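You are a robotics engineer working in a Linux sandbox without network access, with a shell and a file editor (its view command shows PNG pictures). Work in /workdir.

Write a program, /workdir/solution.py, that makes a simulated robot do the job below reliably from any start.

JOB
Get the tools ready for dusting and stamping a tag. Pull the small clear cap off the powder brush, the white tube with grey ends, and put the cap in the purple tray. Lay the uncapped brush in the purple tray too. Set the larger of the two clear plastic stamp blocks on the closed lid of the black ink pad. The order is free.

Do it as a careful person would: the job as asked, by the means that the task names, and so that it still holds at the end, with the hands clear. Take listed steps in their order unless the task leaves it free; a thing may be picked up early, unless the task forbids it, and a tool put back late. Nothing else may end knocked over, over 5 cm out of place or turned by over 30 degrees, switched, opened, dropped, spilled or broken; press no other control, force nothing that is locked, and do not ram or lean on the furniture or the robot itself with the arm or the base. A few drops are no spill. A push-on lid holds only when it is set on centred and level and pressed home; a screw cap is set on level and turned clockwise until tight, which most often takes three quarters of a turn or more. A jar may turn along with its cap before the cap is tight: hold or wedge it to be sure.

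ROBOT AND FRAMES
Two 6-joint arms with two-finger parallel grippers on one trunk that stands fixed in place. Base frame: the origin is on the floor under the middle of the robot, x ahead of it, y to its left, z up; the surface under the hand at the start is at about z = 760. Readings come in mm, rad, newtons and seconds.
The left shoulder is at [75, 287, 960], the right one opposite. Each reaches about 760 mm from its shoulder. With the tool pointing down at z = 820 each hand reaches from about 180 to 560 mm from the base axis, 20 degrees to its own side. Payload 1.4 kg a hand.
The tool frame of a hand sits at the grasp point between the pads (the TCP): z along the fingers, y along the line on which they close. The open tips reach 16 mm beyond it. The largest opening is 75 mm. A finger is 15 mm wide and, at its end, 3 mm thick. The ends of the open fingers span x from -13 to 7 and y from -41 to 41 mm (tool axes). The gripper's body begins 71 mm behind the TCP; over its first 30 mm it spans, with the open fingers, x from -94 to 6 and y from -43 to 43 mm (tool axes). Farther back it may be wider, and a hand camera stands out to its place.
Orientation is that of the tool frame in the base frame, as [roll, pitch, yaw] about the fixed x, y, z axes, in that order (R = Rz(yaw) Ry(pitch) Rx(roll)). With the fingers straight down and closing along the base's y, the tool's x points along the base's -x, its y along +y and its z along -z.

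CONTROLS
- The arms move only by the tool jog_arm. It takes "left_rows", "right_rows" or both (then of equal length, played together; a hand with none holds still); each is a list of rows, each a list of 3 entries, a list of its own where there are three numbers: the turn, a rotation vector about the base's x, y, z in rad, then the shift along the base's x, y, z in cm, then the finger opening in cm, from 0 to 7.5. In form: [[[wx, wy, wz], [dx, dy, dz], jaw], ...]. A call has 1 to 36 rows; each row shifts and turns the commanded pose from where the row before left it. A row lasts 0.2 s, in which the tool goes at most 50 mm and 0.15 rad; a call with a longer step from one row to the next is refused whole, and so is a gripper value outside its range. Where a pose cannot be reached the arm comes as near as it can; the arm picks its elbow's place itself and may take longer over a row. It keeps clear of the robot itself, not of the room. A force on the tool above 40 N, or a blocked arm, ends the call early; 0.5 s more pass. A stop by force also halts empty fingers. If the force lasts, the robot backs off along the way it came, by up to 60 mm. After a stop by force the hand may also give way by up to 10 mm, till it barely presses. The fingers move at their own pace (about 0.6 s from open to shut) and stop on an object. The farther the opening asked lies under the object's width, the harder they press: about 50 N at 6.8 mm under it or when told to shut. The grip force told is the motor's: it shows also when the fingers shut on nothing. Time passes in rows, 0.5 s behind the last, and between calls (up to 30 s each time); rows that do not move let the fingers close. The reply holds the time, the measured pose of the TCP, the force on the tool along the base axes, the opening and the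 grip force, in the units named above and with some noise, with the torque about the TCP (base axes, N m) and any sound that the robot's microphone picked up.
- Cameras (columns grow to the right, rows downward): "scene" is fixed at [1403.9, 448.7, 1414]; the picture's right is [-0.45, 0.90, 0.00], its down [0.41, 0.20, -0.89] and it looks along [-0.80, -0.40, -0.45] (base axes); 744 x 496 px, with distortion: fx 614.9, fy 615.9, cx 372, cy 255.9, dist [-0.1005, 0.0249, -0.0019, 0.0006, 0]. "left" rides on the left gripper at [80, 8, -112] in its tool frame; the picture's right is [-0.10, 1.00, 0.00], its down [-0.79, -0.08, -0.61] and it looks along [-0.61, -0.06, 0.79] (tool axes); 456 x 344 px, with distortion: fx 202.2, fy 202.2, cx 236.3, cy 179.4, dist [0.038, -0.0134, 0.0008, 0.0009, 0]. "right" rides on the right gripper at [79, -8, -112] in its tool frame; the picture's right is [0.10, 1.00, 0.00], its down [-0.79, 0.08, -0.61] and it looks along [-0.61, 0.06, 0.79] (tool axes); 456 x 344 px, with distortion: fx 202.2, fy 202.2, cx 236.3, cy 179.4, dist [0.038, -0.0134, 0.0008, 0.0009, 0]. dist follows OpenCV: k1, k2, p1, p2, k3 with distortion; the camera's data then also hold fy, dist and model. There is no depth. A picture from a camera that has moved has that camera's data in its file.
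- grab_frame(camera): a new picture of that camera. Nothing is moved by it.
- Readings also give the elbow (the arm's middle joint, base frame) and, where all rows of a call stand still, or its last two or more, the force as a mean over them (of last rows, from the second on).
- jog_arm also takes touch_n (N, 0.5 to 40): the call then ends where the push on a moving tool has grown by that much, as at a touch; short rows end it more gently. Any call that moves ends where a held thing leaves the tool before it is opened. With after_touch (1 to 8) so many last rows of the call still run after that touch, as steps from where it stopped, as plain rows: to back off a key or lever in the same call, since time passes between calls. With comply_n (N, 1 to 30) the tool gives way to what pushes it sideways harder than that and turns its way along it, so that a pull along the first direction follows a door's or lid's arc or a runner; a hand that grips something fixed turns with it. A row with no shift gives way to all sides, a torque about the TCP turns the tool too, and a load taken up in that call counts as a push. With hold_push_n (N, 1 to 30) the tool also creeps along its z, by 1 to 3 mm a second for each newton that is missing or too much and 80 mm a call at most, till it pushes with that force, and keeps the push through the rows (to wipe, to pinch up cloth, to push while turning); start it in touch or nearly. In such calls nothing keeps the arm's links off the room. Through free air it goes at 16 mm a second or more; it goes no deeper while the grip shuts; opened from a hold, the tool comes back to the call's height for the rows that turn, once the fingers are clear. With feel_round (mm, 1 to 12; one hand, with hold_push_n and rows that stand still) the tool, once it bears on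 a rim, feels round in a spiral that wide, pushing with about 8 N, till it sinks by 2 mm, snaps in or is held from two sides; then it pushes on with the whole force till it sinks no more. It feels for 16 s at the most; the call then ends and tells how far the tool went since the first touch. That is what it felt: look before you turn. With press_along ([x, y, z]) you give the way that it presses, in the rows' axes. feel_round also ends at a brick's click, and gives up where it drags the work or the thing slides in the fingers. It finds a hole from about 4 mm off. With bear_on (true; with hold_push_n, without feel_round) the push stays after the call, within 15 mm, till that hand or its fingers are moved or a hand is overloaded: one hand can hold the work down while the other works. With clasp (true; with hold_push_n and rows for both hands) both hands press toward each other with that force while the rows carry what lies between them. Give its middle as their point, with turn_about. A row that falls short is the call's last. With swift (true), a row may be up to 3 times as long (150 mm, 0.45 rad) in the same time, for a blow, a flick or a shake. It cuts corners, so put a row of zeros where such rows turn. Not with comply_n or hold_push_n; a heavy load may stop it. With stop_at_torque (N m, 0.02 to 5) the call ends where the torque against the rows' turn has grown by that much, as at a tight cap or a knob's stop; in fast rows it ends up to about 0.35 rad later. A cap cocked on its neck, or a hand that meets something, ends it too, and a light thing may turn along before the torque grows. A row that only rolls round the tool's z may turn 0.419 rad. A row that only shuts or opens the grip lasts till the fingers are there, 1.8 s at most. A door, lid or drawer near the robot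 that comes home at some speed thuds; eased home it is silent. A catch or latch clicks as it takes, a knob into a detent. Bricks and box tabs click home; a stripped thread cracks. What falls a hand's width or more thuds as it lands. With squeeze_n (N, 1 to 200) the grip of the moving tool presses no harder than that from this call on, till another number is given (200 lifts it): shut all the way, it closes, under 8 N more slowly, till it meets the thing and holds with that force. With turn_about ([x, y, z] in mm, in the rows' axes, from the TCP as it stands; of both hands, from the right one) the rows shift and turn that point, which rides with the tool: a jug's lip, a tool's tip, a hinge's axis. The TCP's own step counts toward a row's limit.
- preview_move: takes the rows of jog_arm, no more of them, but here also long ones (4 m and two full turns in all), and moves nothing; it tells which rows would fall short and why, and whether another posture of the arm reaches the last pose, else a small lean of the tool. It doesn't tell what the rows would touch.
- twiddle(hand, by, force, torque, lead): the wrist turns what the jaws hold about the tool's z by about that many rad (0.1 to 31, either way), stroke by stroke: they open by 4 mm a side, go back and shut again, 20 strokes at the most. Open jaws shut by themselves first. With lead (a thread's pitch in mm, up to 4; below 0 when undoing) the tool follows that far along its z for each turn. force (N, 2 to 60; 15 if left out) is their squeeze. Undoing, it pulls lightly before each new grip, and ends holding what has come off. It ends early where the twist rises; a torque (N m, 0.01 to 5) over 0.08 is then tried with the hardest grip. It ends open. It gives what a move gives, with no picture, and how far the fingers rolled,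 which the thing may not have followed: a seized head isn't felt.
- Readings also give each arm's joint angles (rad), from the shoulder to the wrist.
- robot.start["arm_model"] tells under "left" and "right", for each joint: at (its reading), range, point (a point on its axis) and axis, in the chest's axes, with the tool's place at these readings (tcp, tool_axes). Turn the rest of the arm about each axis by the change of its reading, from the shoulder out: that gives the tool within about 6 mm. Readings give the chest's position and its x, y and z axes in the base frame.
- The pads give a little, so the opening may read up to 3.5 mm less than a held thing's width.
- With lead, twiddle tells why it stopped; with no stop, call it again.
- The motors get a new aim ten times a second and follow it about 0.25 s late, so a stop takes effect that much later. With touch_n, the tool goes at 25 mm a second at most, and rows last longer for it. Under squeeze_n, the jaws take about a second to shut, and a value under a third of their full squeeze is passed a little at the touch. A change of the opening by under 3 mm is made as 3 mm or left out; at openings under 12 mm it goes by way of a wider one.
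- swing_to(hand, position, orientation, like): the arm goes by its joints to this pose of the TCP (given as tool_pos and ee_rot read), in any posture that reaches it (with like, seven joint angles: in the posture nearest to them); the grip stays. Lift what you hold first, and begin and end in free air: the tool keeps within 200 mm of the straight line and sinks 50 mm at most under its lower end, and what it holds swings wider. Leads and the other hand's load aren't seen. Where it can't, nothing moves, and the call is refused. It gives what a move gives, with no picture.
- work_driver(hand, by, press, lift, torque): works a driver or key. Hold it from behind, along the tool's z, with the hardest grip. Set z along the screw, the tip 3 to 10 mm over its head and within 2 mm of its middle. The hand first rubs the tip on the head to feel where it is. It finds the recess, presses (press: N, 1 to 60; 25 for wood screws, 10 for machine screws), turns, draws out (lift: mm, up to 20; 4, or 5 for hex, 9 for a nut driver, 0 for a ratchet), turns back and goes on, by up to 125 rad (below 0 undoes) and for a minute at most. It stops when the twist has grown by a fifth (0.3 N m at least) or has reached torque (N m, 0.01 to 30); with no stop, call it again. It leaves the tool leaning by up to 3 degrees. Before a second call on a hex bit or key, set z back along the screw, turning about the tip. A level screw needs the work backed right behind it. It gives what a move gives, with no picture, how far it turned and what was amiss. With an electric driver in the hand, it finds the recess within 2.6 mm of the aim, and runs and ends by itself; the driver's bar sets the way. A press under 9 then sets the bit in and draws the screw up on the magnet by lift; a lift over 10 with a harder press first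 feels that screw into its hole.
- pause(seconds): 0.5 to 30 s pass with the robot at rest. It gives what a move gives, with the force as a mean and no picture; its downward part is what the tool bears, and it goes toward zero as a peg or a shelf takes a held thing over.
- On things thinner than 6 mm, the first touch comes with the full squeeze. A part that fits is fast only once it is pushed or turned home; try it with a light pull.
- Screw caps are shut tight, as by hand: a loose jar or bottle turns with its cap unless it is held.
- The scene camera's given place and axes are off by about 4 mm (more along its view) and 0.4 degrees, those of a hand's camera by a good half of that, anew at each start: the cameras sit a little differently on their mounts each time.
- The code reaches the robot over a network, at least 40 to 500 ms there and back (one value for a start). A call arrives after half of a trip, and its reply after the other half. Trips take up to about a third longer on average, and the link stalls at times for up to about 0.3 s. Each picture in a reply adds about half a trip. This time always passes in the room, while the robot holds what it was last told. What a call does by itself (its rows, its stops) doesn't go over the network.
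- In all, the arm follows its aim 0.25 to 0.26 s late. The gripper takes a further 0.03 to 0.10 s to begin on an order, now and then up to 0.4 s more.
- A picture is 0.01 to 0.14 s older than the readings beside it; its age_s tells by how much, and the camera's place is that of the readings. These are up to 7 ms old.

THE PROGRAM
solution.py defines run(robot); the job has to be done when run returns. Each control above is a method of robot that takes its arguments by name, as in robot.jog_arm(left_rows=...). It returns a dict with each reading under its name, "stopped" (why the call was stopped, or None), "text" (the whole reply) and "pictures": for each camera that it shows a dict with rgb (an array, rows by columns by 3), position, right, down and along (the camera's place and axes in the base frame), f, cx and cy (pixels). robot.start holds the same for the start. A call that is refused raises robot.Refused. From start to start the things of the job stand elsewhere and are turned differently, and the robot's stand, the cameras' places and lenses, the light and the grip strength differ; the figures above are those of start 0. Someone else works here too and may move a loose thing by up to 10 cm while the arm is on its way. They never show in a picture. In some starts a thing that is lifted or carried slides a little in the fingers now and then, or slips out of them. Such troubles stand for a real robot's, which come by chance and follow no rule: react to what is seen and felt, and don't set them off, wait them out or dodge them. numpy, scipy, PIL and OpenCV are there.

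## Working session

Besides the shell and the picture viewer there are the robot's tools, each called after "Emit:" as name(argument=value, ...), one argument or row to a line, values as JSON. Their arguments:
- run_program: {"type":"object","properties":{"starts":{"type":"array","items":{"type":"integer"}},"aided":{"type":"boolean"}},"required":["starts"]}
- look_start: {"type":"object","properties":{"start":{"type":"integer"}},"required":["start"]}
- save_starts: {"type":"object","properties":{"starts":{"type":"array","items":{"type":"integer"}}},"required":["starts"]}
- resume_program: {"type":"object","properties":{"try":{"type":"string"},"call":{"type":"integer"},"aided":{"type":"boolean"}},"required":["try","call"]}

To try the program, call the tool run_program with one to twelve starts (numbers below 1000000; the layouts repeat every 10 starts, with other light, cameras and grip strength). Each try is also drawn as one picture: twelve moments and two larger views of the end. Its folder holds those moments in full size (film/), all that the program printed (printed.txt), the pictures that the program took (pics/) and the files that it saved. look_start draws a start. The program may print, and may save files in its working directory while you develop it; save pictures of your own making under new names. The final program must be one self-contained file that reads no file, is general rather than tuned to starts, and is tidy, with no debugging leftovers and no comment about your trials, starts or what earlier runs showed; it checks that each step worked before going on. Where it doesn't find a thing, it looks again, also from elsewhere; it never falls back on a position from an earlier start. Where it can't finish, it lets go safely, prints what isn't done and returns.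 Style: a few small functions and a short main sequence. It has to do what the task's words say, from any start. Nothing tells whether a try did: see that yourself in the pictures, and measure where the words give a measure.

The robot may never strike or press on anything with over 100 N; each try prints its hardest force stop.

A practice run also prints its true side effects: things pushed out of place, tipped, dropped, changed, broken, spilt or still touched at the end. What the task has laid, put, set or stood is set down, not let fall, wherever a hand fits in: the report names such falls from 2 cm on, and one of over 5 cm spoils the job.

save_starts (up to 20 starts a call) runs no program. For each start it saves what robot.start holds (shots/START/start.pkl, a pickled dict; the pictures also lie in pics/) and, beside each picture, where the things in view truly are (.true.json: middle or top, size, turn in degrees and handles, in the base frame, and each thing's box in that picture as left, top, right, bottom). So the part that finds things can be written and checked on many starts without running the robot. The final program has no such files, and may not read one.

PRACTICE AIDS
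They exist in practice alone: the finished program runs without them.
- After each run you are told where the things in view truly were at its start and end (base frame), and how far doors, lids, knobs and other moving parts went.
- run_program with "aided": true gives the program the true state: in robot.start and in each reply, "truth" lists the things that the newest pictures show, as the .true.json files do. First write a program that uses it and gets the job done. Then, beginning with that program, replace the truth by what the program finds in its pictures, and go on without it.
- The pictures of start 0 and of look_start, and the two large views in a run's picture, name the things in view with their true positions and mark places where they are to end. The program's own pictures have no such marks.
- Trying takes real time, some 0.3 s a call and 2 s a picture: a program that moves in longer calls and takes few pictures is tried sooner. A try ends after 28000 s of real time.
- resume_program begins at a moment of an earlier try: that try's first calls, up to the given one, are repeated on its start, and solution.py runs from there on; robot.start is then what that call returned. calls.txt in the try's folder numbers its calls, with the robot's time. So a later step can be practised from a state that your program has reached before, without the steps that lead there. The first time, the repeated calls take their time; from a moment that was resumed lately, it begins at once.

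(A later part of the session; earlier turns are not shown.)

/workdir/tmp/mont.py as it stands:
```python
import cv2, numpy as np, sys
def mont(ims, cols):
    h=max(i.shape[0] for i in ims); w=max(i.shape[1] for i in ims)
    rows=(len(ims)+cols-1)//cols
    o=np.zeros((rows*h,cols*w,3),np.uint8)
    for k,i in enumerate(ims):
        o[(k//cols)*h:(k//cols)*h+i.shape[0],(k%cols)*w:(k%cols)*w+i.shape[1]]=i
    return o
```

View /workdir/tmp/b.png

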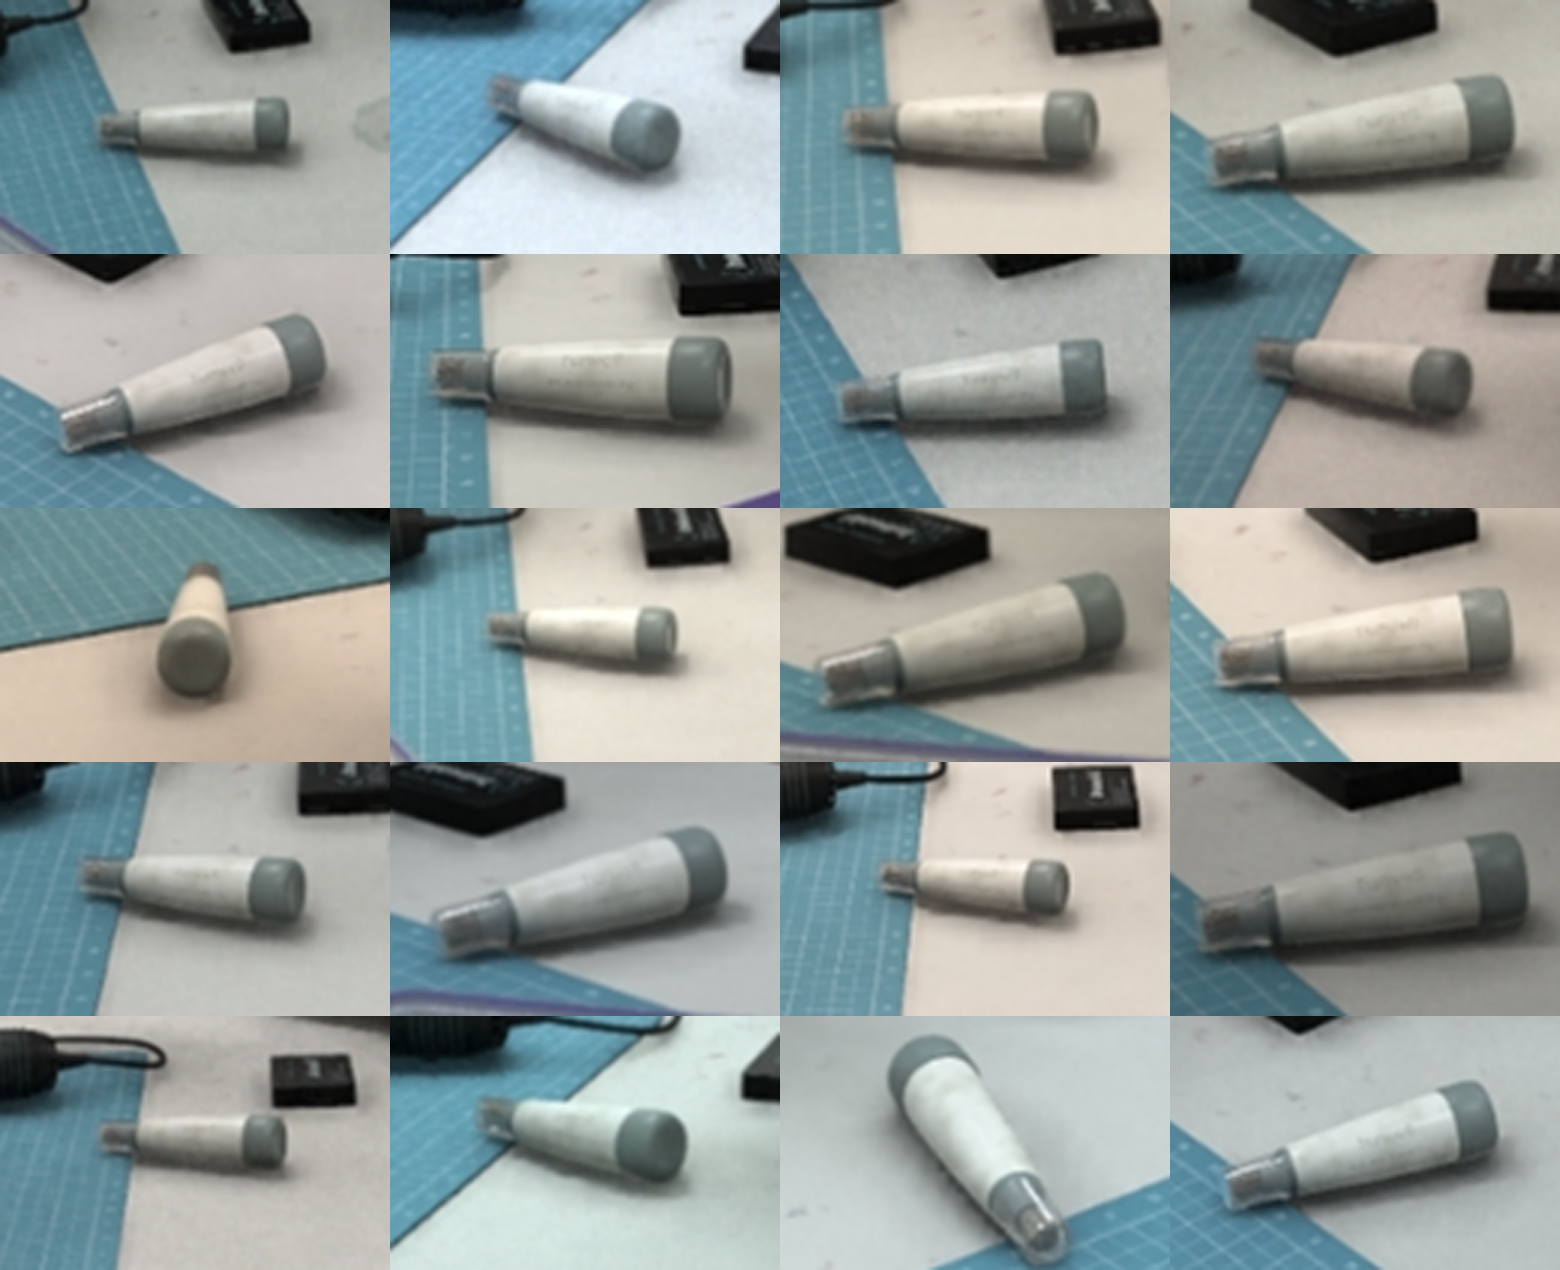

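View /workdir/tmp/s.png

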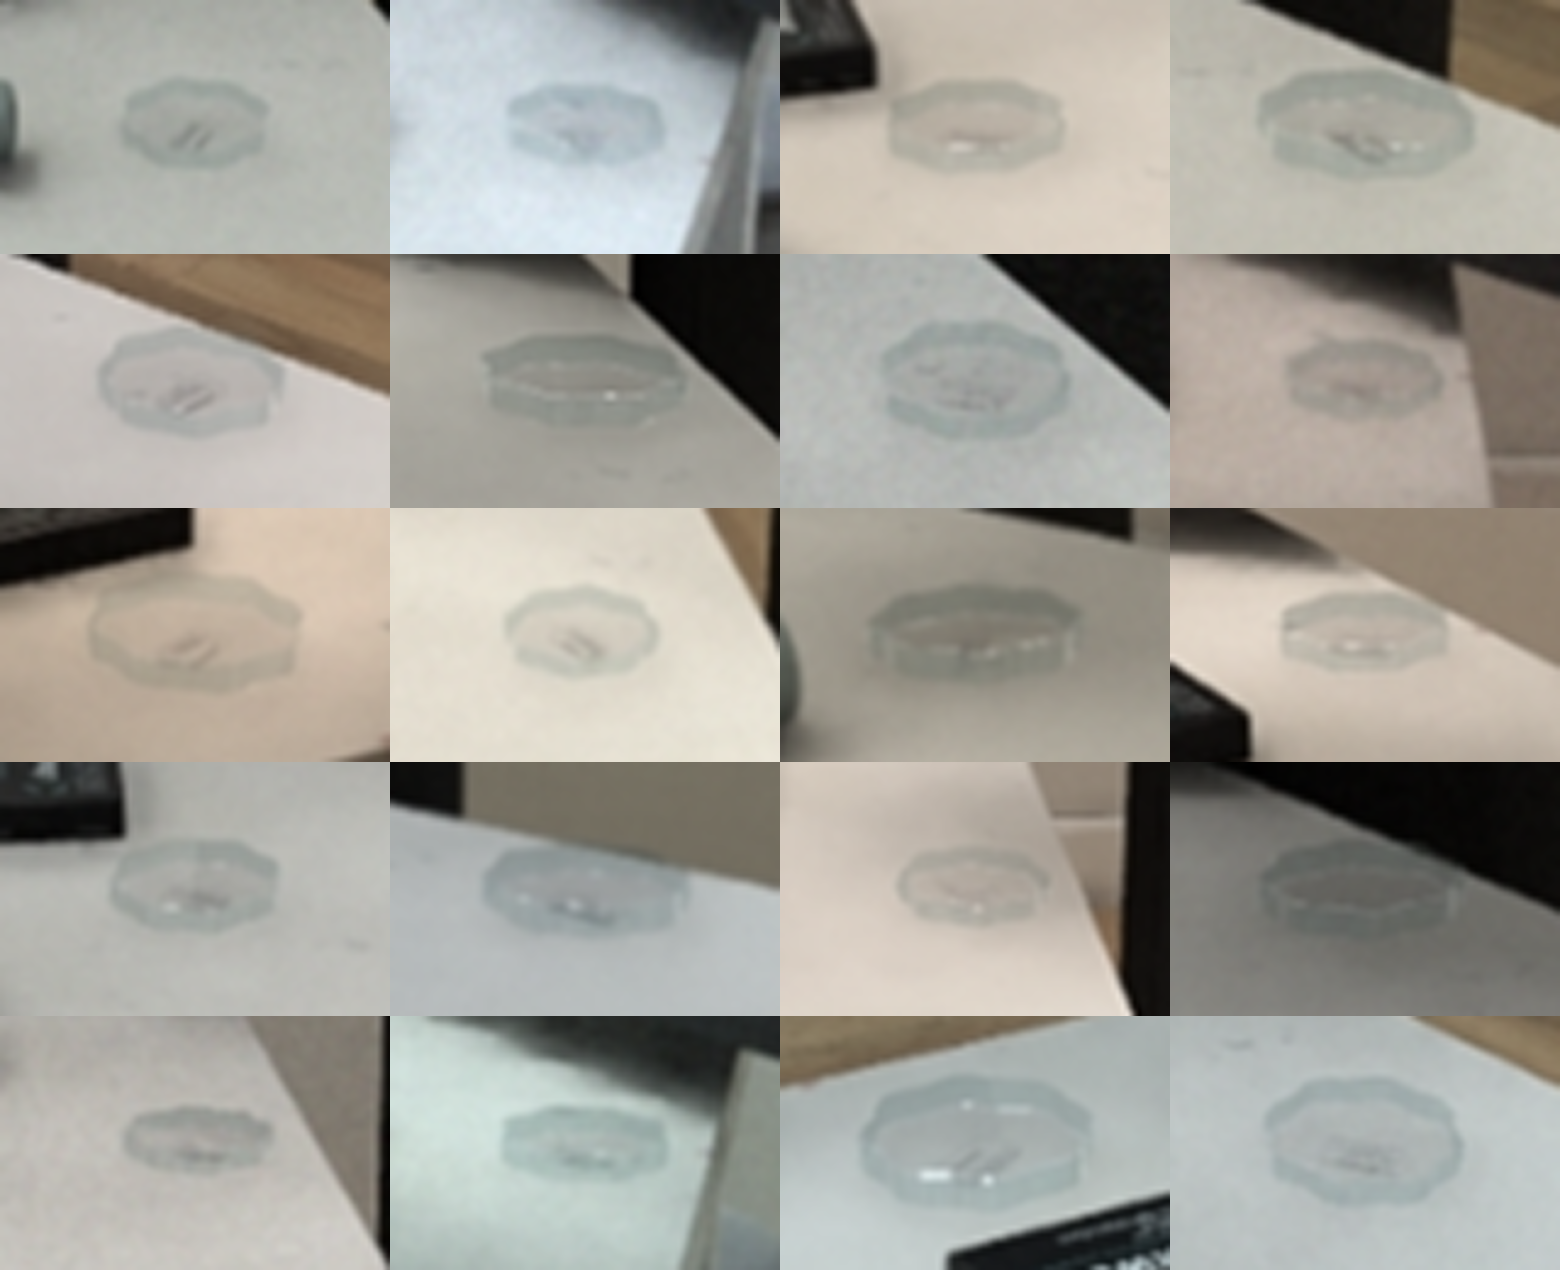

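View /workdir/tmp/h.png

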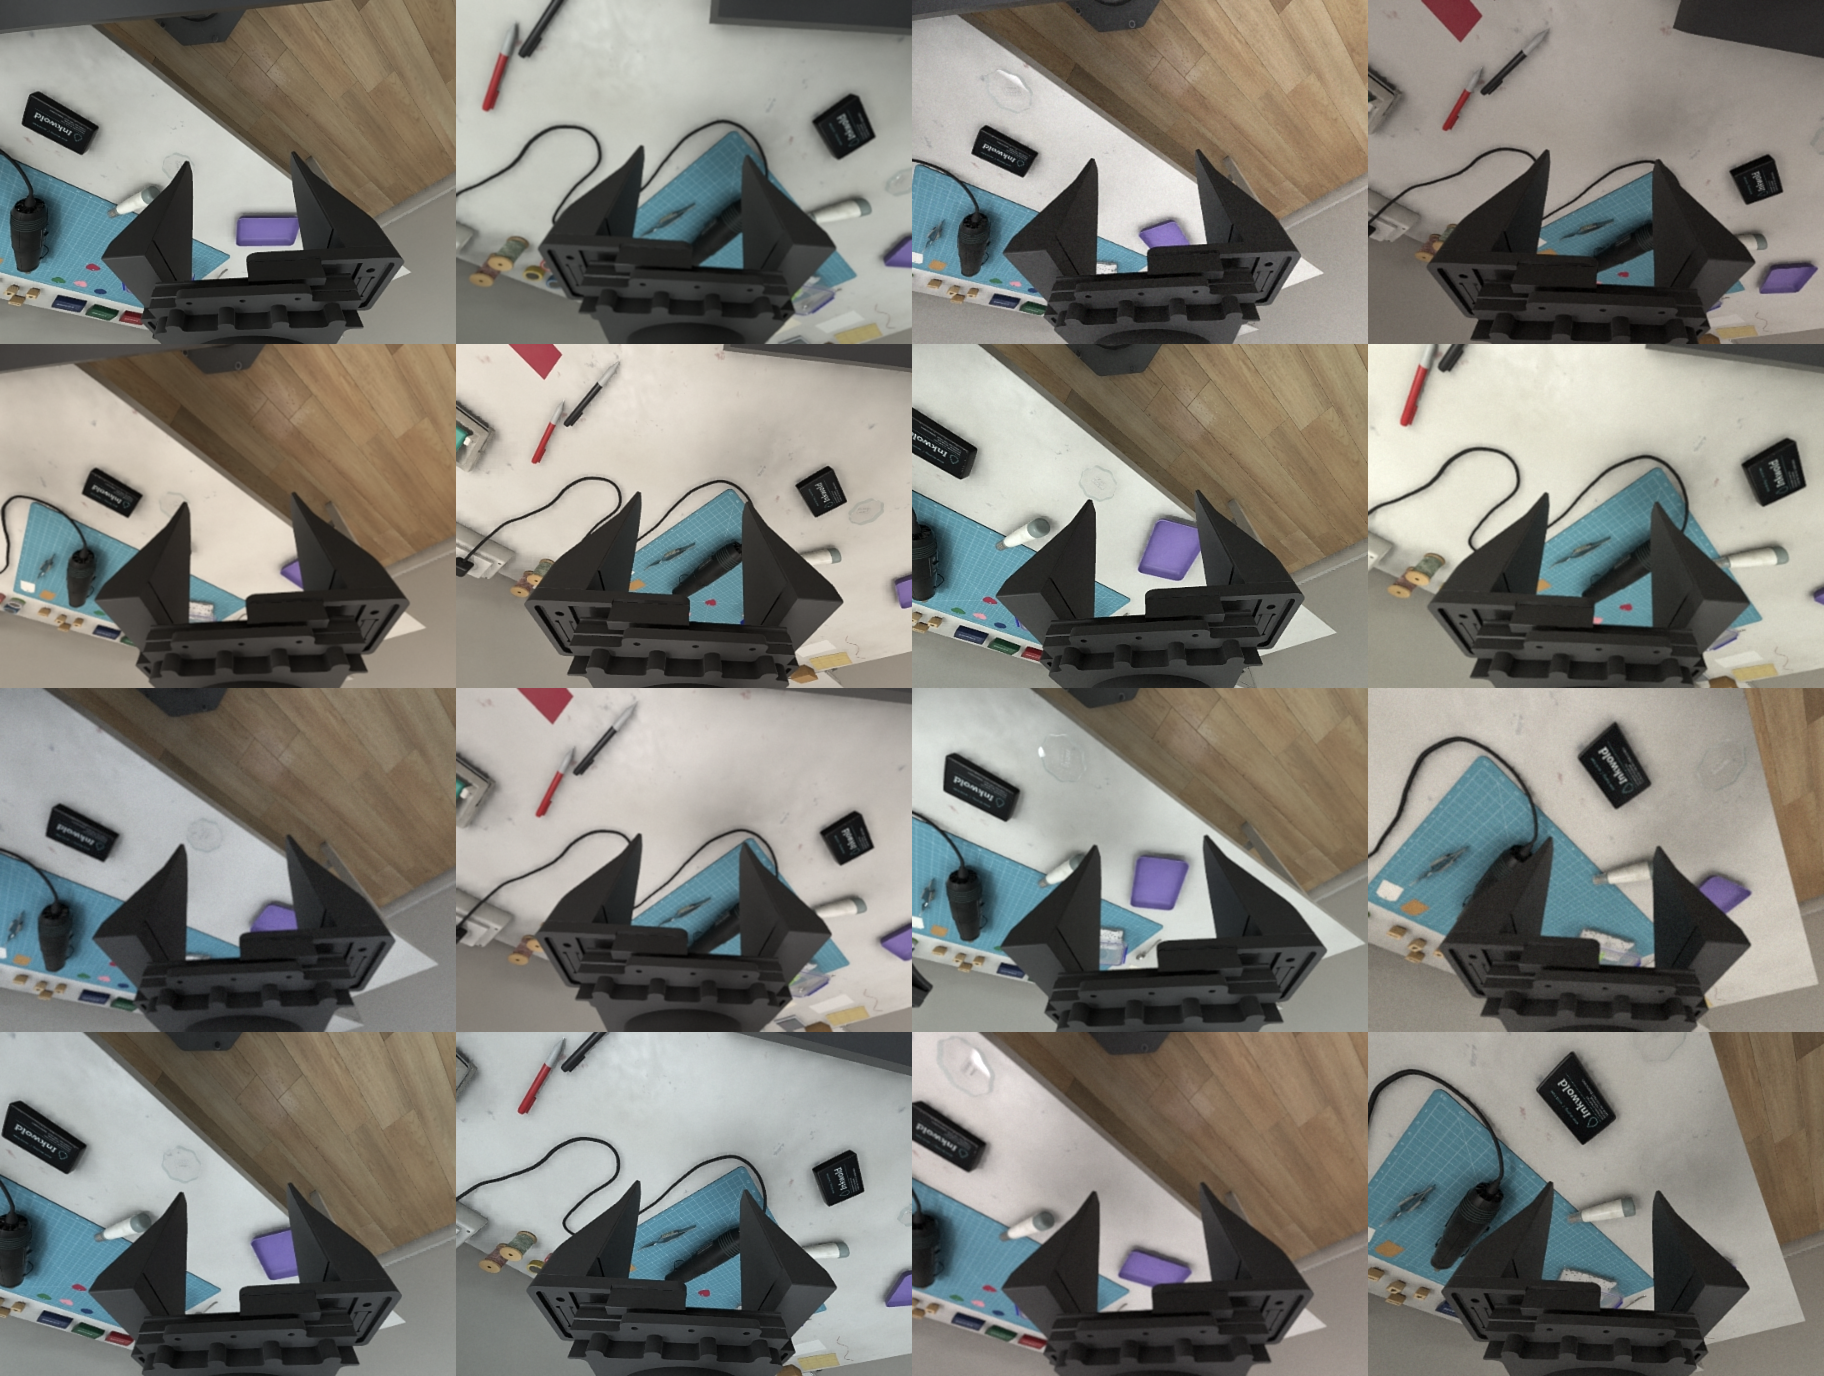

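```bash
cd /workdir; cat > solution.py <<'E'
import numpy as np, pickle, time
from scipy.spatial.transform import Rotation as Rot
LOG=[]
def pose(r,h): return np.array(r[h+'_tool_pos']), Rot.from_euler('xyz',r[h+'_ee_rot']).as_matrix()
def down(yaw):
    x=np.array([np.cos(yaw),np.sin(yaw),0]); z=np.array([0,0,-1.]); return np.c_[x,np.cross(z,x),z]
def run(robot):
    st={'r':robot.start}
    cmd={h:pose(robot.start,h) for h in('left','right')}
    def go(h,p,R,jaw=7.5,step=30,**kw):
        p0,R0=cmd[h]; p=np.array(p,float)
        w=Rot.from_matrix(R@R0.T).as_rotvec(); d=p-p0
        n=int(max(1,np.ceil(np.linalg.norm(d)/step),np.ceil(np.linalg.norm(w)/.12)))
        rows=[[list(w/n),list(d/n/10),jaw]]*n
        t=time.time()
        r=robot.jog_arm(**{h+'_rows':rows},**kw); st['r']=r; cmd[h]=(p,R)
        q,Q=pose(r,h)
        print(h,'cmd',p.round(1),'err',(q-p).round(1),np.degrees(Rot.from_matrix(Q@R.T).as_rotvec()).round(1),r['stopped'],r[h+'_contact_force'],list(r['pictures']),'clock',r['clock'],'rt',round(time.time()-t,2))
        return r
    def snap(c,tag):
        r=robot.grab_frame(camera=c); LOG.append((tag,c,r)); return r
    T={t['name']:t for t in robot.start['truth']}
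    print(robot.start['truth'][0], list(T))
    b=np.array(T['anti-static powder brush']['centre']); s=np.array(T['large clear stamp']['centre']); k=np.array(T['ink pad lid']['centre'])
    r=go('left',[300,300,950],down(np.pi)); print(r['text'])
    r=snap('scene','clear'); print(r['text'])
    for tag,c,yaw in [('pad',k,np.pi+.4),('stamp',s,np.pi+.7),('brush',b,np.radians(-66))]:
        for dz in (150,90,45):
            go('right',c+[0,0,dz],down(yaw)); snap('right',tag+str(dz))
        go('right',c+[0,0,45],down(yaw))
        snap('scene',tag)
        go('right',c+[0,0,100],down(yaw))
    f=np.array([400,-120,830.]); R=down(np.pi+.5)
    go('right',f+[0,0,50],R); go('right',f,R)
    for i in range(4): go('right',f+[2*(i+1),0,0],R)
    for i in range(4): go('right',f+[0,0,-2*(i+1)],R)
    r=go('right',[400,-120,750],R,step=4,touch_n=4); print(r['text'])
    snap('right','touch'); snap('scene','touch')
    r=robot.jog_arm(right_rows=[[[0,0,0],[0,0,0],7.5]]*2); print(r['text'])
    r=robot.jog_arm(right_rows=[[[0,0,0],[0,0,2],7.5]]*2); print(r['right_tool_pos'])
    print(robot.preview_move(right_rows=[[[0,0,0],[30,0,0],7.5]])['text'])
    pickle.dump(LOG,open('log.pkl','wb'))
E
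```

```text
(no output)
```

Emit:
run_program(
  starts=[0],
  aided=true,
)

```text
start 0: the program ran to its end; ended at 40 s after 45 calls; force stops 0; side effects: none; picture: runs/002_start0/film.png
truly, at the start (base frame, mm): anti-static powder brush middle [472.0, -137.0, 776.0], turned -143.0 degrees; powder tray top [607.0, 162.0, 763.0], turned 84.0 degrees; large clear stamp middle [394.0, -18.0, 766.0], turned 178.0 degrees; ink pad lid middle [290.0, -191.0, 772.0], turned -135.0 degrees; gel pen middle [162.0, -621.0, 764.0], turned -137.0 degrees; heat tool cord middle [399.0, -616.0, 768.0]; tweezer arm middle [489.0, -485.0, 768.0], turned to -0.0 degrees (shut 0.0, open 4.0); cross-lock tweezers middle [507.0, -493.0, 770.0], turned -51.0 degrees; gel pen middle [226.0, -704.0, 764.0], turned -128.0 degrees; heat tool middle [539.0, -397.0, 792.0], turned -35.0 degrees; watermark ink pad middle [290.0, -191.0, 767.0], turned -135.0 degrees; heat tool switch middle [531.0, -357.0, 792.0], turned to -0.0 degrees (shut 0.0, open -22.0); card strip middle [35.0, -672.0, 760.0], turned -132.0 degrees; card strip middle [81.0, -718.0, 760.0], turned -137.0 degrees; wire stand middle [593.0, -435.0, 773.0], turned to -0.0 degrees (shut 0.0, open 62.0); brush cap middle [494.0, -187.0, 774.0], turned -143.0 degrees
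truly, at the end (base frame, mm): anti-static powder brush middle [472.0, -137.0, 776.0], turned -143.0 degrees; powder tray top [607.0, 162.0, 763.0], turned 84.0 degrees; large clear stamp middle [394.0, -18.0, 766.0], turned 178.0 degrees; ink pad lid middle [290.0, -191.0, 772.0], turned -135.0 degrees; brush cap middle [494.0, -187.0, 774.0], turned -143.0 degrees; watermark ink pad middle [290.0, -191.0, 767.0], turned -135.0 degrees; heat tool switch middle [531.0, -357.0, 792.0], turned to -0.0 degrees (shut 0.0, open -22.0); heat tool middle [539.0, -397.0, 792.0], turned -35.0 degrees; right powder box latch middle [712.0, -239.0, 811.0], turned to -0.0 degrees (shut 0.0, open 100.0); craft mat middle [672.0, -318.0, 761.0], turned -135.0 degrees; powder box lid middle [741.0, -151.0, 815.0], turned -108.0 degrees; embossing powder box middle [741.0, -151.0, 789.0], turned -108.0 degrees; wire stand middle [593.0, -435.0, 773.0], turned to -0.0 degrees (shut 0.0, open 62.0); cross-lock tweezers middle [507.0, -493.0, 770.0], turned -51.0 degrees; powder tray middle [607.0, 162.0, 770.0], turned 84.0 degrees; tweezer arm middle [489.0, -485.0, 768.0], turned to -0.0 degrees (shut 0.0, open 4.0)
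truly, parts that move: tweezer arm turns from 0 (shut) to 4 (open) degrees: -0 at the start, -0 to -0 on the way, -0 at the end; heat tool switch turns from 0 (shut) to -22 (open) degrees: -0 at the start, -0 to -0 on the way, -0 at the end; wire stand turns from 0 (shut) to 62 (open) degrees: -0 at the start, -0 to -0 on the way, -0 at the end; right powder box latch turns from 0 (shut) to 100 (open) degrees: -0 at the start, -0 to -0 on the way, -0 at the end; left powder box latch turns from 0 (shut) to 100 (open) degrees: -0 at the start, -0 to -0 on the way, -0 at the end
-2.9] [-0.4  0.6  0. ] None [5.9, 3.5, -0.8] [] clock 33.3 rt 1.43
right cmd [ 400. -120.  824.] err [ 1.1 -0.9 -2.2] [-0.3  0.4  0. ] None [3.2, 1.5, 0.4] [] clock 34.1 rt 1.32
right cmd [ 400. -120.  822.] err [ 1.4 -0.5 -0.7] [-0.2  0.2  0. ] None [3.3, 1.4, 0.6] [] clock 35.0 rt 1.93
right cmd [ 400. -120.  750.] err [ 2.5 -0.2 49. ] [ 0.1 -0.3  0.1] stopped in row 9 (right hand): the force on the tool changed by as much as was asked; the commanded pose now lies on the row's line, as far along as the tool got [-1.4, -0.9, -1.1] [] clock 37.3 rt 3.25
clock: 37.3
left_tool_pos: [299.8, 302.4, 953.0]
left_ee_rot: [3.131, 0.005, 3.14]
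left_contact_force: [-0.3, 0.1, -0.1]
left_torque: [-0.01, 0.05, -0.01]
left_width: 75.1
left_grasp_force: 0.0
left_joint angles: [-0.002, 0.045, 0.0, 1.887, 1.206, 1.581, -0.003]
left_elbow: [91.9, 300.2, 1224.0]
right_tool_pos: [402.5, -120.2, 799.0]
right_ee_rot: [-3.14, 0.005, -2.64]
right_contact_force: [-1.4, -0.9, -1.1]
right_torque: [-0.02, 0.01, 0.01]
right_width: 75.1
right_grasp_force: 0.0
right_joint angles: [0.485, 0.766, 0.0, 1.499, 0.871, 1.573, -0.014]
right_elbow: [240.1, -205.1, 1149.9]
right joints allow a turn about the tool's z of: [2.094, -2.094]
chest position: [0.2, 0.0, 960.0]
chest axes: [[1.0, 0.0, 0.0], [0.0, 1.0, 0.0], [0.0, 0.0, 1.0]]
stopped in row 9 (right hand): the force on the tool changed by as much as was asked; the commanded pose now lies on the row's line, as far along as the tool got
clock: 38.7
left_tool_pos: [299.8, 302.4, 952.9]
left_ee_rot: [3.131, 0.005, 3.14]
left_contact_force: [-0.2, -0.5, -0.1]
left_mean force: [0.0, -0.07, -0.13]
left_torque: [0.03, 0.01, -0.03]
left_width: 75.1
left_grasp_force: 0.1
left_joint angles: [-0.002, 0.045, 0.0, 1.887, 1.204, 1.581, -0.003]
left_elbow: [91.9, 300.2, 1224.0]
right_tool_pos: [402.6, -120.3, 799.0]
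right_ee_rot: [-3.14, 0.005, -2.64]
right_contact_force: [-0.9, -0.6, -0.9]
right_mean force: [-0.79, -0.32, -0.56]
right_torque: [0.0, -0.03, 0.01]
right_width: 75.1
right_grasp_force: 0.0
right_joint angles: [0.485, 0.766, 0.0, 1.499, 0.871, 1.573, -0.014]
right_elbow: [240.1, -205.1, 1149.9]
right joints allow a turn about the tool's z of: [2.094, -2.094]
chest position: [0.2, 0.0, 960.0]
chest axes: [[1.0, 0.0, 0.0], [0.0, 1.0, 0.0], [0.0, 0.0, 1.0]]
[401.4, -122.1, 835.5]
right hand would fall short: row 1 (row 1: joint 4 at its end (1 is at the shoulder); short by 198.0 mm and 0.0 rad; no clear posture reaches the last pose from here)
```

```bash
cd /workdir; ls runs/002_start0 runs/002_start0/pics | head -30; grep -E "cmd|name" runs/002_start0/printed.txt | cut -c1-200; python - <<'E'
import sys; sys.path.insert(0,'tmp')
from mont import *
import pickle
L=pickle.load(open('runs/002_start0/log.pkl','rb'))
ims=[r['pictures'][c]['rgb'][...,::-1] for t,c,r in L if c=='right']
cv2.imwrite('tmp/h.png',mont(ims[:9],3))
E
```

```text
runs/002_start0:
calls.txt
film
film.png
log.pkl
pics
printed.txt
solution.py

runs/002_start0/pics:
000_left.json
000_left.png
000_right.json
000_right.png
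000_scene.json
000_scene.png
002_scene.json
002_scene.png
004_right.json
004_right.png
006_right.json
006_right.png
009_right.json
009_right.png
011_scene.json
011_scene.png
014_right.json
014_right.png
016_right.json
016_right.png
{'name': 'anti-static powder brush', 'centre': [472.0, -137.0, 776.0], 'size': [37.0, 37.0, 131.0], 'yaw': -143.0, 'tilt': 93, 'foot_top_z': [751.0, 801.0]} ['anti-static powder brush', 'powder tray',
left cmd [300. 300. 950.] err [-0.1  2.4  3.2] [ 0.5 -0.4 -0.1] None [-3.4, -0.8, -0.4] [] clock 2.2 rt 2.95
right cmd [ 290. -191.  922.] err [-2.5 -1.  -0.4] [ 0.3  0.  -0.2] None [-5.0, -3.1, -1.5] [] clock 5.0 rt 3.55
right cmd [ 290. -191.  862.] err [4.8 1.8 3.4] [ 0.7 -0.8 -0.3] None [0.4, 0.5, 3.1] [] clock 6.2 rt 1.77
right cmd [ 290. -191.  817.] err [3.3 2.5 3. ] [ 0.7 -0.7 -0.2] None [-1.1, 0.0, 1.5] [] clock 7.5 rt 1.31
right cmd [ 290. -191.  817.] err [3.2 2.3 3. ] [ 0.6 -0.6 -0.3] None [-0.9, 0.5, 1.8] [] clock 8.5 rt 0.97
right cmd [ 290. -191.  872.] err [-1.2  0.4 -4.1] [ 0.1  0.6 -0.2] None [2.5, 1.2, -2.5] [] clock 9.7 rt 1.37
right cmd [394. -18. 916.] err [15.9 13.9  1.1] [ 3.8 -4.2 -0.5] None [-11.6, -9.6, -5.0] [] clock 11.7 rt 2.32
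right cmd [394. -18. 856.] err [-0.6 -0.3 -9. ] [-0.7  1.  -0.4] None [8.3, 7.6, 0.2] [] clock 12.9 rt 1.58
right cmd [394. -18. 811.] err [0.3 0.9 2.9] [ 0.2  0.1 -0.4] None [-2.3, -2.2, 0.5] [] clock 14.1 rt 1.58
right cmd [394. -18. 811.] err [0.3 0.9 3. ] [ 0.2  0.1 -0.4] None [0.3, 1.3, 0.5] [] clock 15.1 rt 1.04
right cmd [394. -18. 866.] err [-3.  -2.3 -6.6] [-0.6  0.8 -0.3] None [2.6, 0.6, -2.3] [] clock 16.3 rt 1.42
right cmd [ 472. -137.  926.] err [-1.2  0.8 -4.9] [-0.5  0.5 -0. ] None [-2.8, -1.5, -1.6] [] clock 19.3 rt 4.29
right cmd [ 472. -137.  866.] err [1.6 1.3 5.8] [ 0.1 -0.7 -0.1] None [2.3, 1.9, 1.9] [] clock 20.5 rt 1.38
right cmd [ 472. -137.  821.] err [1.9 2.1 7.4] [ 0.2 -0.7 -0.1] None [0.8, 0.6, 1.4] [] clock 21.9 rt 1.82
right cmd [ 472. -137.  821.] err [1.9 2.  6.9] [ 0.2 -0.7 -0.1] None [-0.2, -0.6, 1.6] [] clock 22.9 rt 1.3
right cmd [ 472. -137.  876.] err [-2.8 -1.6 -8.6] [-0.7  0.9 -0.1] None [0.0, -0.3, -2.6] [] clock 24.1 rt 1.54
right cmd [ 400. -120.  880.] err [ 1.   1.2 -3.7] [-0.5  0.8  0.5] None [6.0, 2.8, 0.5] [] clock 27.3 rt 4.89
right cmd [ 400. -120.  830.] err [3.8 3.5 8.2] [ 0.4 -0.8  0.4] None [1.7, 1.6, 1.8] [] clock 28.3 rt 1.4
right cmd [ 402. -120.  830.] err [0.6 1.1 3.9] [ 0.  -0.2  0.3] None [-3.3, -1.9, 0.6] [] clock 29.2 rt 2.08
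right cmd [ 404. -120.  830.] err [-0.3  0.7  2.8] [-0.  -0.1  0.1] None [-5.2, -3.1, 0.3] [] clock 30.0 rt 1.35
right cmd [ 406. -120.  830.] err [0.3 0.9 2.2] [ 0.1 -0.3 -0. ] None [-4.8, -1.3, 0.3] [] clock 30.8 rt 1.6
right cmd [ 408. -120.  830.] err [0.6 1.1 2.8] [ 0.1 -0.4 -0. ] None [-5.0, -2.0, -0.1] [] clock 31.6 rt 1.42
right cmd [ 400. -120.  828.] err [-0.6 -1.4 -3.7] [-0.5  0.8  0. ] None [3.6, 0.8, -1.2] [] clock 32.5 rt 1.35
right cmd [ 400. -120.  826.] err [ 0.4 -1.7 -2.9] [-0.4  0.6  0. ] None [5.9, 3.5, -0.8] [] clock 33.3 rt 1.43
right cmd [ 400. -120.  824.] err [ 1.1 -0.9 -2.2] [-0.3  0.4  0. ] None [3.2, 1.5, 0.4] [] clock 34.1 rt 1.32
right cmd [ 400. -120.  822.] err [ 1.4 -0.5 -0.7] [-0.2  0.2  0. ] None [3.3, 1.4, 0.6] [] clock 35.0 rt 1.93
right cmd [ 400. -120.  750.] err [ 2.5 -0.2 49. ] [ 0.1 -0.3  0.1] stopped in row 9 (right hand): the force on the tool changed by as much as was asked; the commanded pose now lies on the row's line,
```

View /workdir/tmp/h.png

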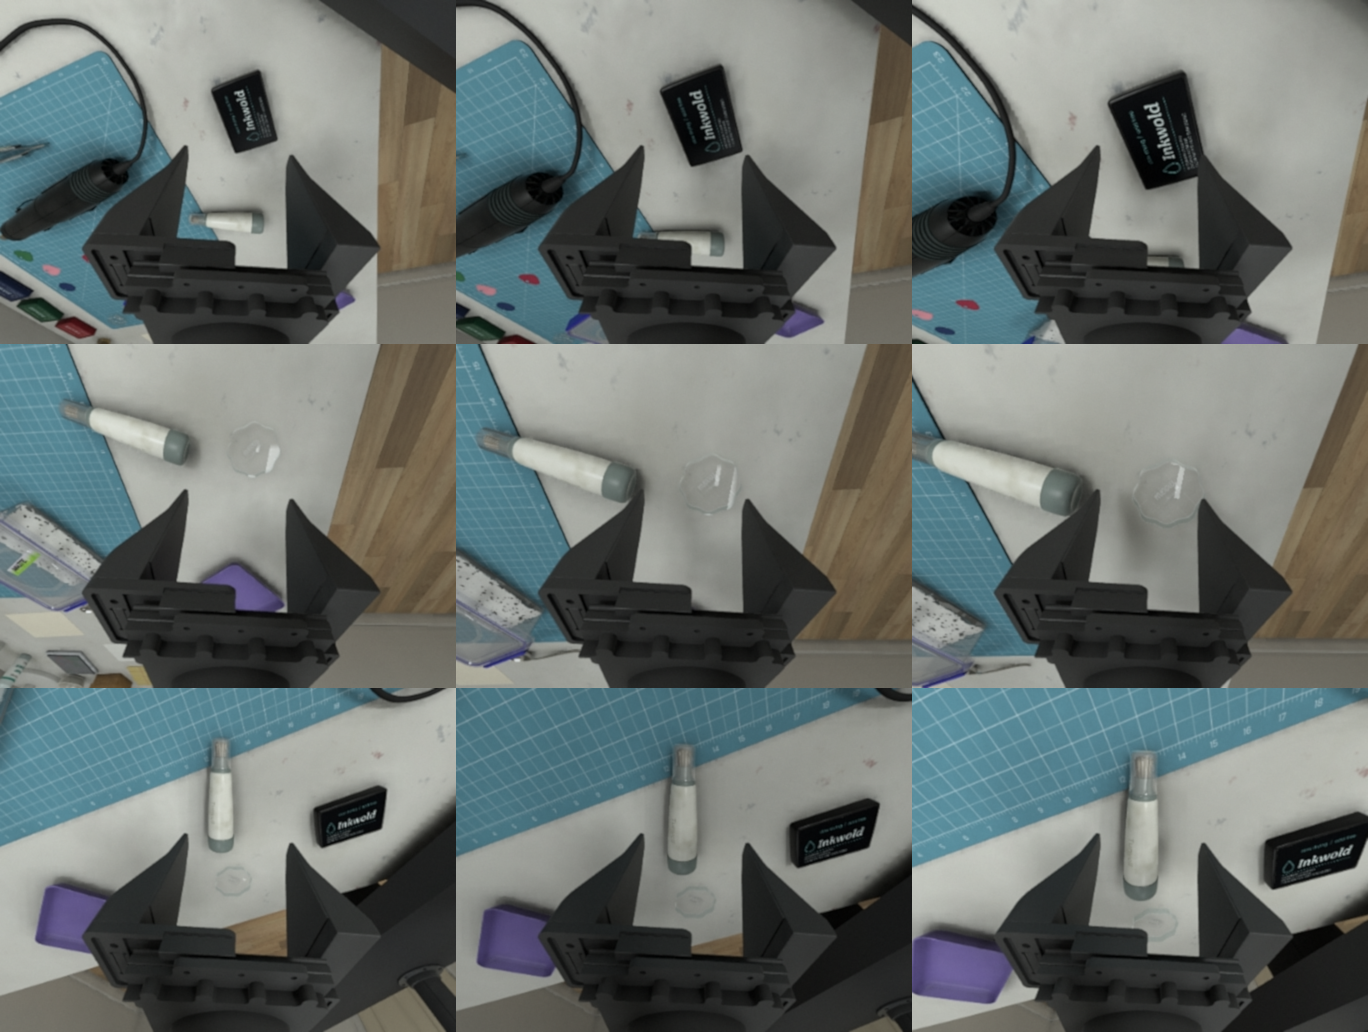

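```bash
cd /workdir; cat > tmp/geo.py <<'E'
import numpy as np, cv2, pickle, json
from scipy.spatial.transform import Rotation as Rot
def axes(c): return np.array([c['right'],c['down'],c['along']],float)
def project(c,P):
    P=np.asarray(P,float); q=(P-np.asarray(c['position']))@axes(c).T
    x,y=q[...,0]/q[...,2],q[...,1]/q[...,2]; k1,k2,p1,p2,k3=c['dist']; r=x*x+y*y
    g=1+k1*r+k2*r*r+k3*r**3
    return np.stack([c['cx']+c['f']*(x*g+2*p1*x*y+p2*(r+2*x*x)),c['cy']+c['fy']*(y*g+p1*(r+2*y*y)+2*p2*x*y)],-1)
def rays(c,uv):
    K=np.array([[c['f'],0,c['cx']],[0,c['fy'],c['cy']],[0,0,1]])
    n=cv2.undistortPoints(np.asarray(uv,float).reshape(-1,1,2),K,np.asarray(c['dist'],float)).reshape(-1,2)
    d=np.c_[n,np.ones(len(n))]@axes(c); return d/np.linalg.norm(d,axis=1,keepdims=True)
def onplane(c,uv,z):
    d=rays(c,uv); p=np.asarray(c['position']); return p+d*((z-p[2])/d[:,2])[:,None]
def pose(r,h): return np.array(r[h+'_tool_pos']), Rot.from_euler('xyz',r[h+'_ee_rot']).as_matrix()
def ortho(c,x0,x1,y0,y1,z,res=1.):
    X,Y=np.meshgrid(np.arange(x0,x1,res),np.arange(y0,y1,res))
    P=np.stack([X,Y,np.full_like(X,z)],-1); uv=project(c,P).astype(np.float32)
    uv[(P-c['position'])@np.asarray(c['along'])<.35*np.linalg.norm(P-c['position'],axis=-1)]=-9
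    return cv2.remap(c['rgb'],uv[...,0],uv[...,1],cv2.INTER_LINEAR)
def boxpts(t):
    a=np.radians(t['yaw']); u=np.array([np.cos(a),np.sin(a),0]); v=np.array([-u[1],u[0],0]); c=np.array(t['centre']); s=np.array(t['size'])/2
    return np.array([c+u*s[0]*i+v*s[1]*j+[0,0,s[2]] for i,j in[(1,1),(1,-1),(-1,-1),(-1,1)]])
E
python - <<'E'
import sys; sys.path.insert(0,'tmp')
from mont import *; from geo import *
L=pickle.load(open('runs/002_start0/log.pkl','rb'))
T={t['name']:t for t in json.load(open('shots/0/pics/000_scene.true.json'))['things']}
ims=[];ims2=[]
for tag,c,r in L:
    cam=r['pictures'][c]; S=1 if c=='right' else 4
    im=cv2.resize(cam['rgb'][...,::-1],None,fx=S,fy=S,interpolation=cv2.INTER_CUBIC)
    p,R=pose(r,'right')
    pts=list(boxpts(T['ink pad lid']))+[T[k]['centre'] for k in['large clear stamp','brush cap','anti-static powder brush']]
    for q in project(cam,pts): cv2.circle(im,tuple(((q+.5)*S-.5).round().astype(int)),2,(0,0,255),-1)
    for q in project(cam,[p+R@[0,37.5,16],p+R@[0,-37.5,16],p]): cv2.circle(im,tuple(((q+.5)*S-.5).round().astype(int)),2,(0,255,0),-1)
    if c=='right': ims.append(im)
    elif tag!='clear':
        u=(project(cam,p)*S).astype(int); ims2.append(cv2.getRectSubPix(im,(456,344),(float(u[0]),float(u[1]))))
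cv2.imwrite('tmp/h.png',mont([ims[i] for i in (0,2,5,8,9)]+ims2,3))
print(L[1][2]['truth'][:3]); print(L[1][2]['pictures']['right'].keys())
E
```

```text
Traceback (most recent call last):
  File "<stdin>", line 9, in <module>
  File "/workdir/tmp/geo.py", line 15, in pose
    def pose(r,h): return np.array(r[h+'_tool_pos']), Rot.from_euler('xyz',r[h+'_ee_rot']).as_matrix()
                                   ~^^^^^^^^^^^^^^^
KeyError: 'right_tool_pos'
```

View /workdir/tmp/h.png

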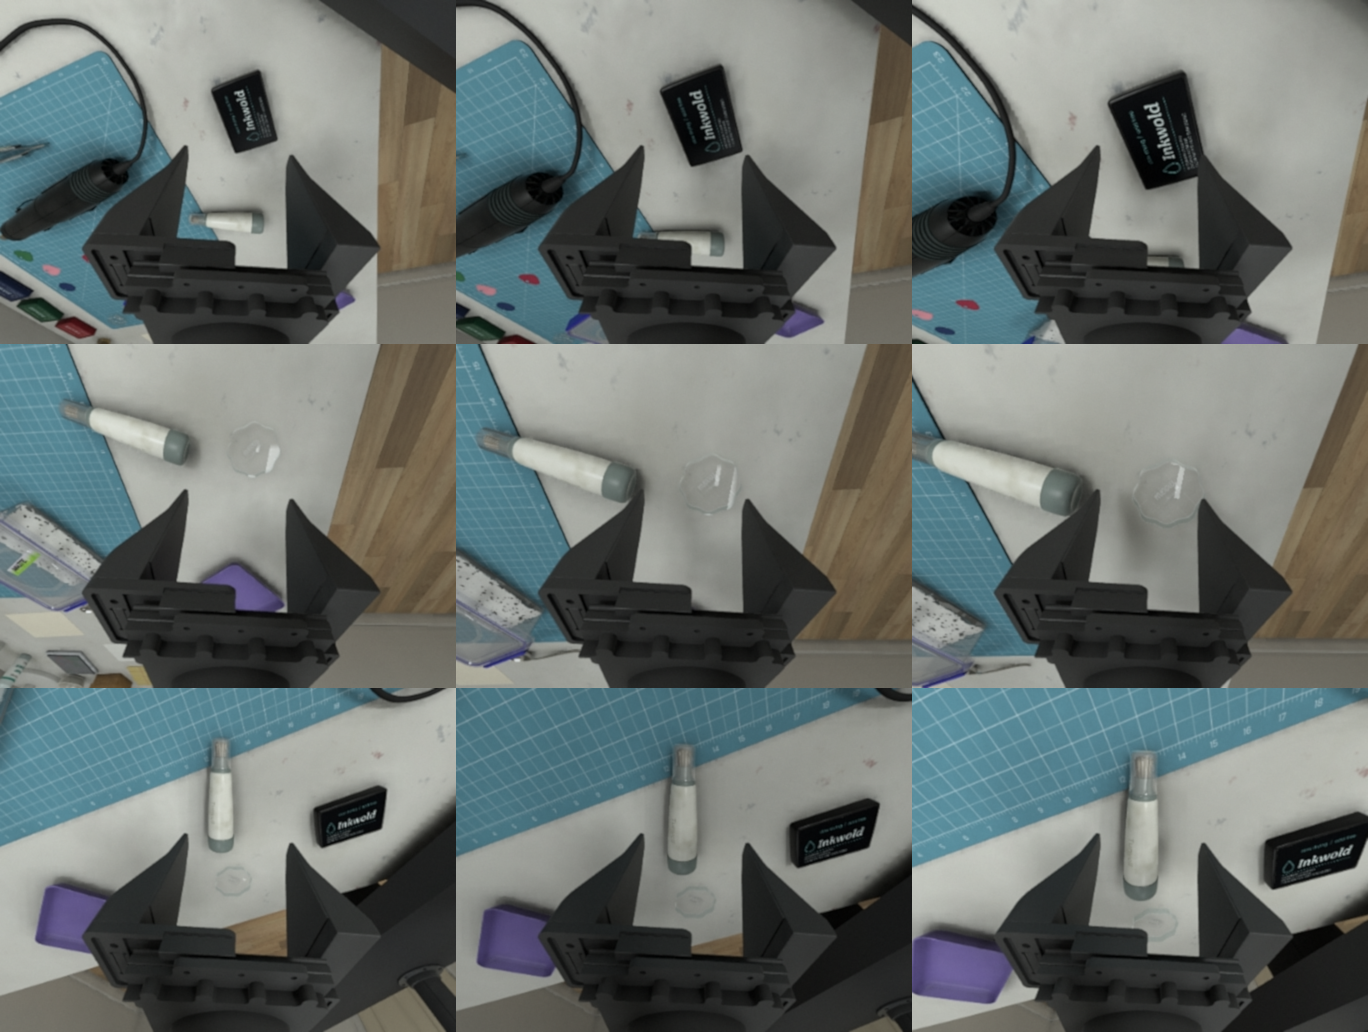

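```bash
cd /workdir; python - <<'E'
import sys; sys.path.insert(0,'tmp')
from mont import *; from geo import *
L=pickle.load(open('runs/002_start0/log.pkl','rb'))
print(L[1][2].keys(), L[1][2]['text']); print(L[1][2]['truth'][:2])
for s in range(0,20,3):
    S0=pickle.load(open(f'shots/{s}/start.pkl','rb'))
    for h in('left','right'):
        p,R=pose(S0,h); c=S0['pictures'][h]; print(s,h,(R.T@(c['position']-p)).round(1),(axes(c)@R).round(3).tolist(),c['f'],c['cx'],c['cy'],c['rgb'].shape)
S0=pickle.load(open('shots/0/start.pkl','rb')); p,R=pose(S0,'right'); c=S0['pictures']['right']; mp=R.T@(c['position']-p); mA=axes(c)@R
T={t['name']:t for t in json.load(open('shots/0/pics/000_scene.true.json'))['things']}
ims=[];ims2=[]
for tag,c,r in L[1:]:
    cam=r['pictures'][c]; S=1 if c=='right' else 4
    im=cv2.resize(cam['rgb'][...,::-1],None,fx=S,fy=S,interpolation=cv2.INTER_CUBIC)
    if c=='right': R=axes(cam).T@mA; p=cam['position']-R@mp
    pts=list(boxpts(T['ink pad lid']))+[T[k]['centre'] for k in['large clear stamp','brush cap','anti-static powder brush']]
    for q in project(cam,pts): cv2.circle(im,tuple(((q+.5)*S-.5).round().astype(int)),2,(0,0,255),-1)
    for q in project(cam,[p+R@[0,37.5,16],p+R@[0,-37.5,16],p]): cv2.circle(im,tuple(((q+.5)*S-.5).round().astype(int)),2,(0,255,0),-1)
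    if c=='right': ims.append(im)
    elif tag!='clear':
        u=(project(cam,p)*S).astype(int); ims2.append(cv2.getRectSubPix(im,(456,344),(float(u[0]),float(u[1]))))
cv2.imwrite('tmp/h2.png',mont([ims[i] for i in (0,2,5,8,9)]+ims2,3))
E
```

```text
dict_keys(['stopped', 'text', 'taken', 'truth', 'pictures']) taken
[{'name': 'anti-static powder brush', 'centre': [472.0, -137.0, 776.0], 'size': [37.0, 37.0, 131.0], 'yaw': -143.0, 'tilt': 93, 'foot_top_z': [751.0, 801.0]}, {'name': 'powder tray', 'top': [607.0, 162.0, 763.0], 'size': [130.0, 84.0], 'yaw': 84.0}]
0 left [  79.8    7.6 -111.6] [[-0.097, 0.995, 0.0], [-0.787, -0.077, -0.613], [-0.61, -0.06, 0.79]] 202.2 236.3 179.4 (344, 456, 3)
0 right [  79.4   -7.4 -112.7] [[0.097, 0.995, 0.0], [-0.788, 0.077, -0.611], [-0.608, 0.059, 0.791]] 202.2 236.3 179.4 (344, 456, 3)
3 left [  79.4    7.2 -111.2] [[-0.098, 0.995, -0.001], [-0.786, -0.078, -0.613], [-0.61, -0.059, 0.79]] 202.2 236.3 179.4 (344, 456, 3)
3 right [  79.8   -7.9 -112.8] [[0.096, 0.995, -0.0], [-0.787, 0.076, -0.613], [-0.61, 0.059, 0.79]] 202.2 236.3 179.4 (344, 456, 3)
6 left [  79.7    7.6 -111. ] [[-0.1, 0.995, 0.001], [-0.787, -0.079, -0.612], [-0.609, -0.062, 0.791]] 202.2 236.3 179.4 (344, 456, 3)
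6 right [  79.4   -7.8 -112.9] [[0.096, 0.995, 0.001], [-0.789, 0.077, -0.61], [-0.607, 0.058, 0.793]] 202.2 236.3 179.4 (344, 456, 3)
9 left [  79.5    8.  -111.3] [[-0.097, 0.995, 0.001], [-0.788, -0.077, -0.611], [-0.608, -0.06, 0.792]] 202.2 236.3 179.4 (344, 456, 3)
9 right [  79.3   -7.4 -112.6] [[0.098, 0.995, 0.001], [-0.788, 0.078, -0.61], [-0.608, 0.059, 0.792]] 202.2 236.3 179.4 (344, 456, 3)
12 left [  79.7    8.  -111.5] [[-0.096, 0.995, 0.001], [-0.787, -0.075, -0.613], [-0.61, -0.059, 0.79]] 202.2 236.3 179.4 (344, 456, 3)
12 right [  79.    -7.6 -112.6] [[0.099, 0.995, 0.0], [-0.786, 0.078, -0.613], [-0.61, 0.06, 0.79]] 202.2 236.3 179.4 (344, 456, 3)
15 left [  79.4    7.2 -111.6] [[-0.098, 0.995, -0.0], [-0.788, -0.078, -0.611], [-0.608, -0.06, 0.791]] 202.2 236.3 179.4 (344, 456, 3)
15 right [  80.    -7.8 -112.8] [[0.096, 0.995, -0.001], [-0.788, 0.076, -0.611], [-0.608, 0.059, 0.792]] 202.2 236.3 179.4 (344, 456, 3)
18 left [  79.4    7.5 -111.6] [[-0.097, 0.995, -0.001], [-0.787, -0.077, -0.612], [-0.609, -0.059, 0.791]] 202.2 236.3 179.4 (344, 456, 3)
18 right [  80.1   -7.9 -112.5] [[0.097, 0.995, -0.001], [-0.787, 0.076, -0.612], [-0.609, 0.06, 0.791]] 202.2 236.3 179.4 (344, 456, 3)
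```

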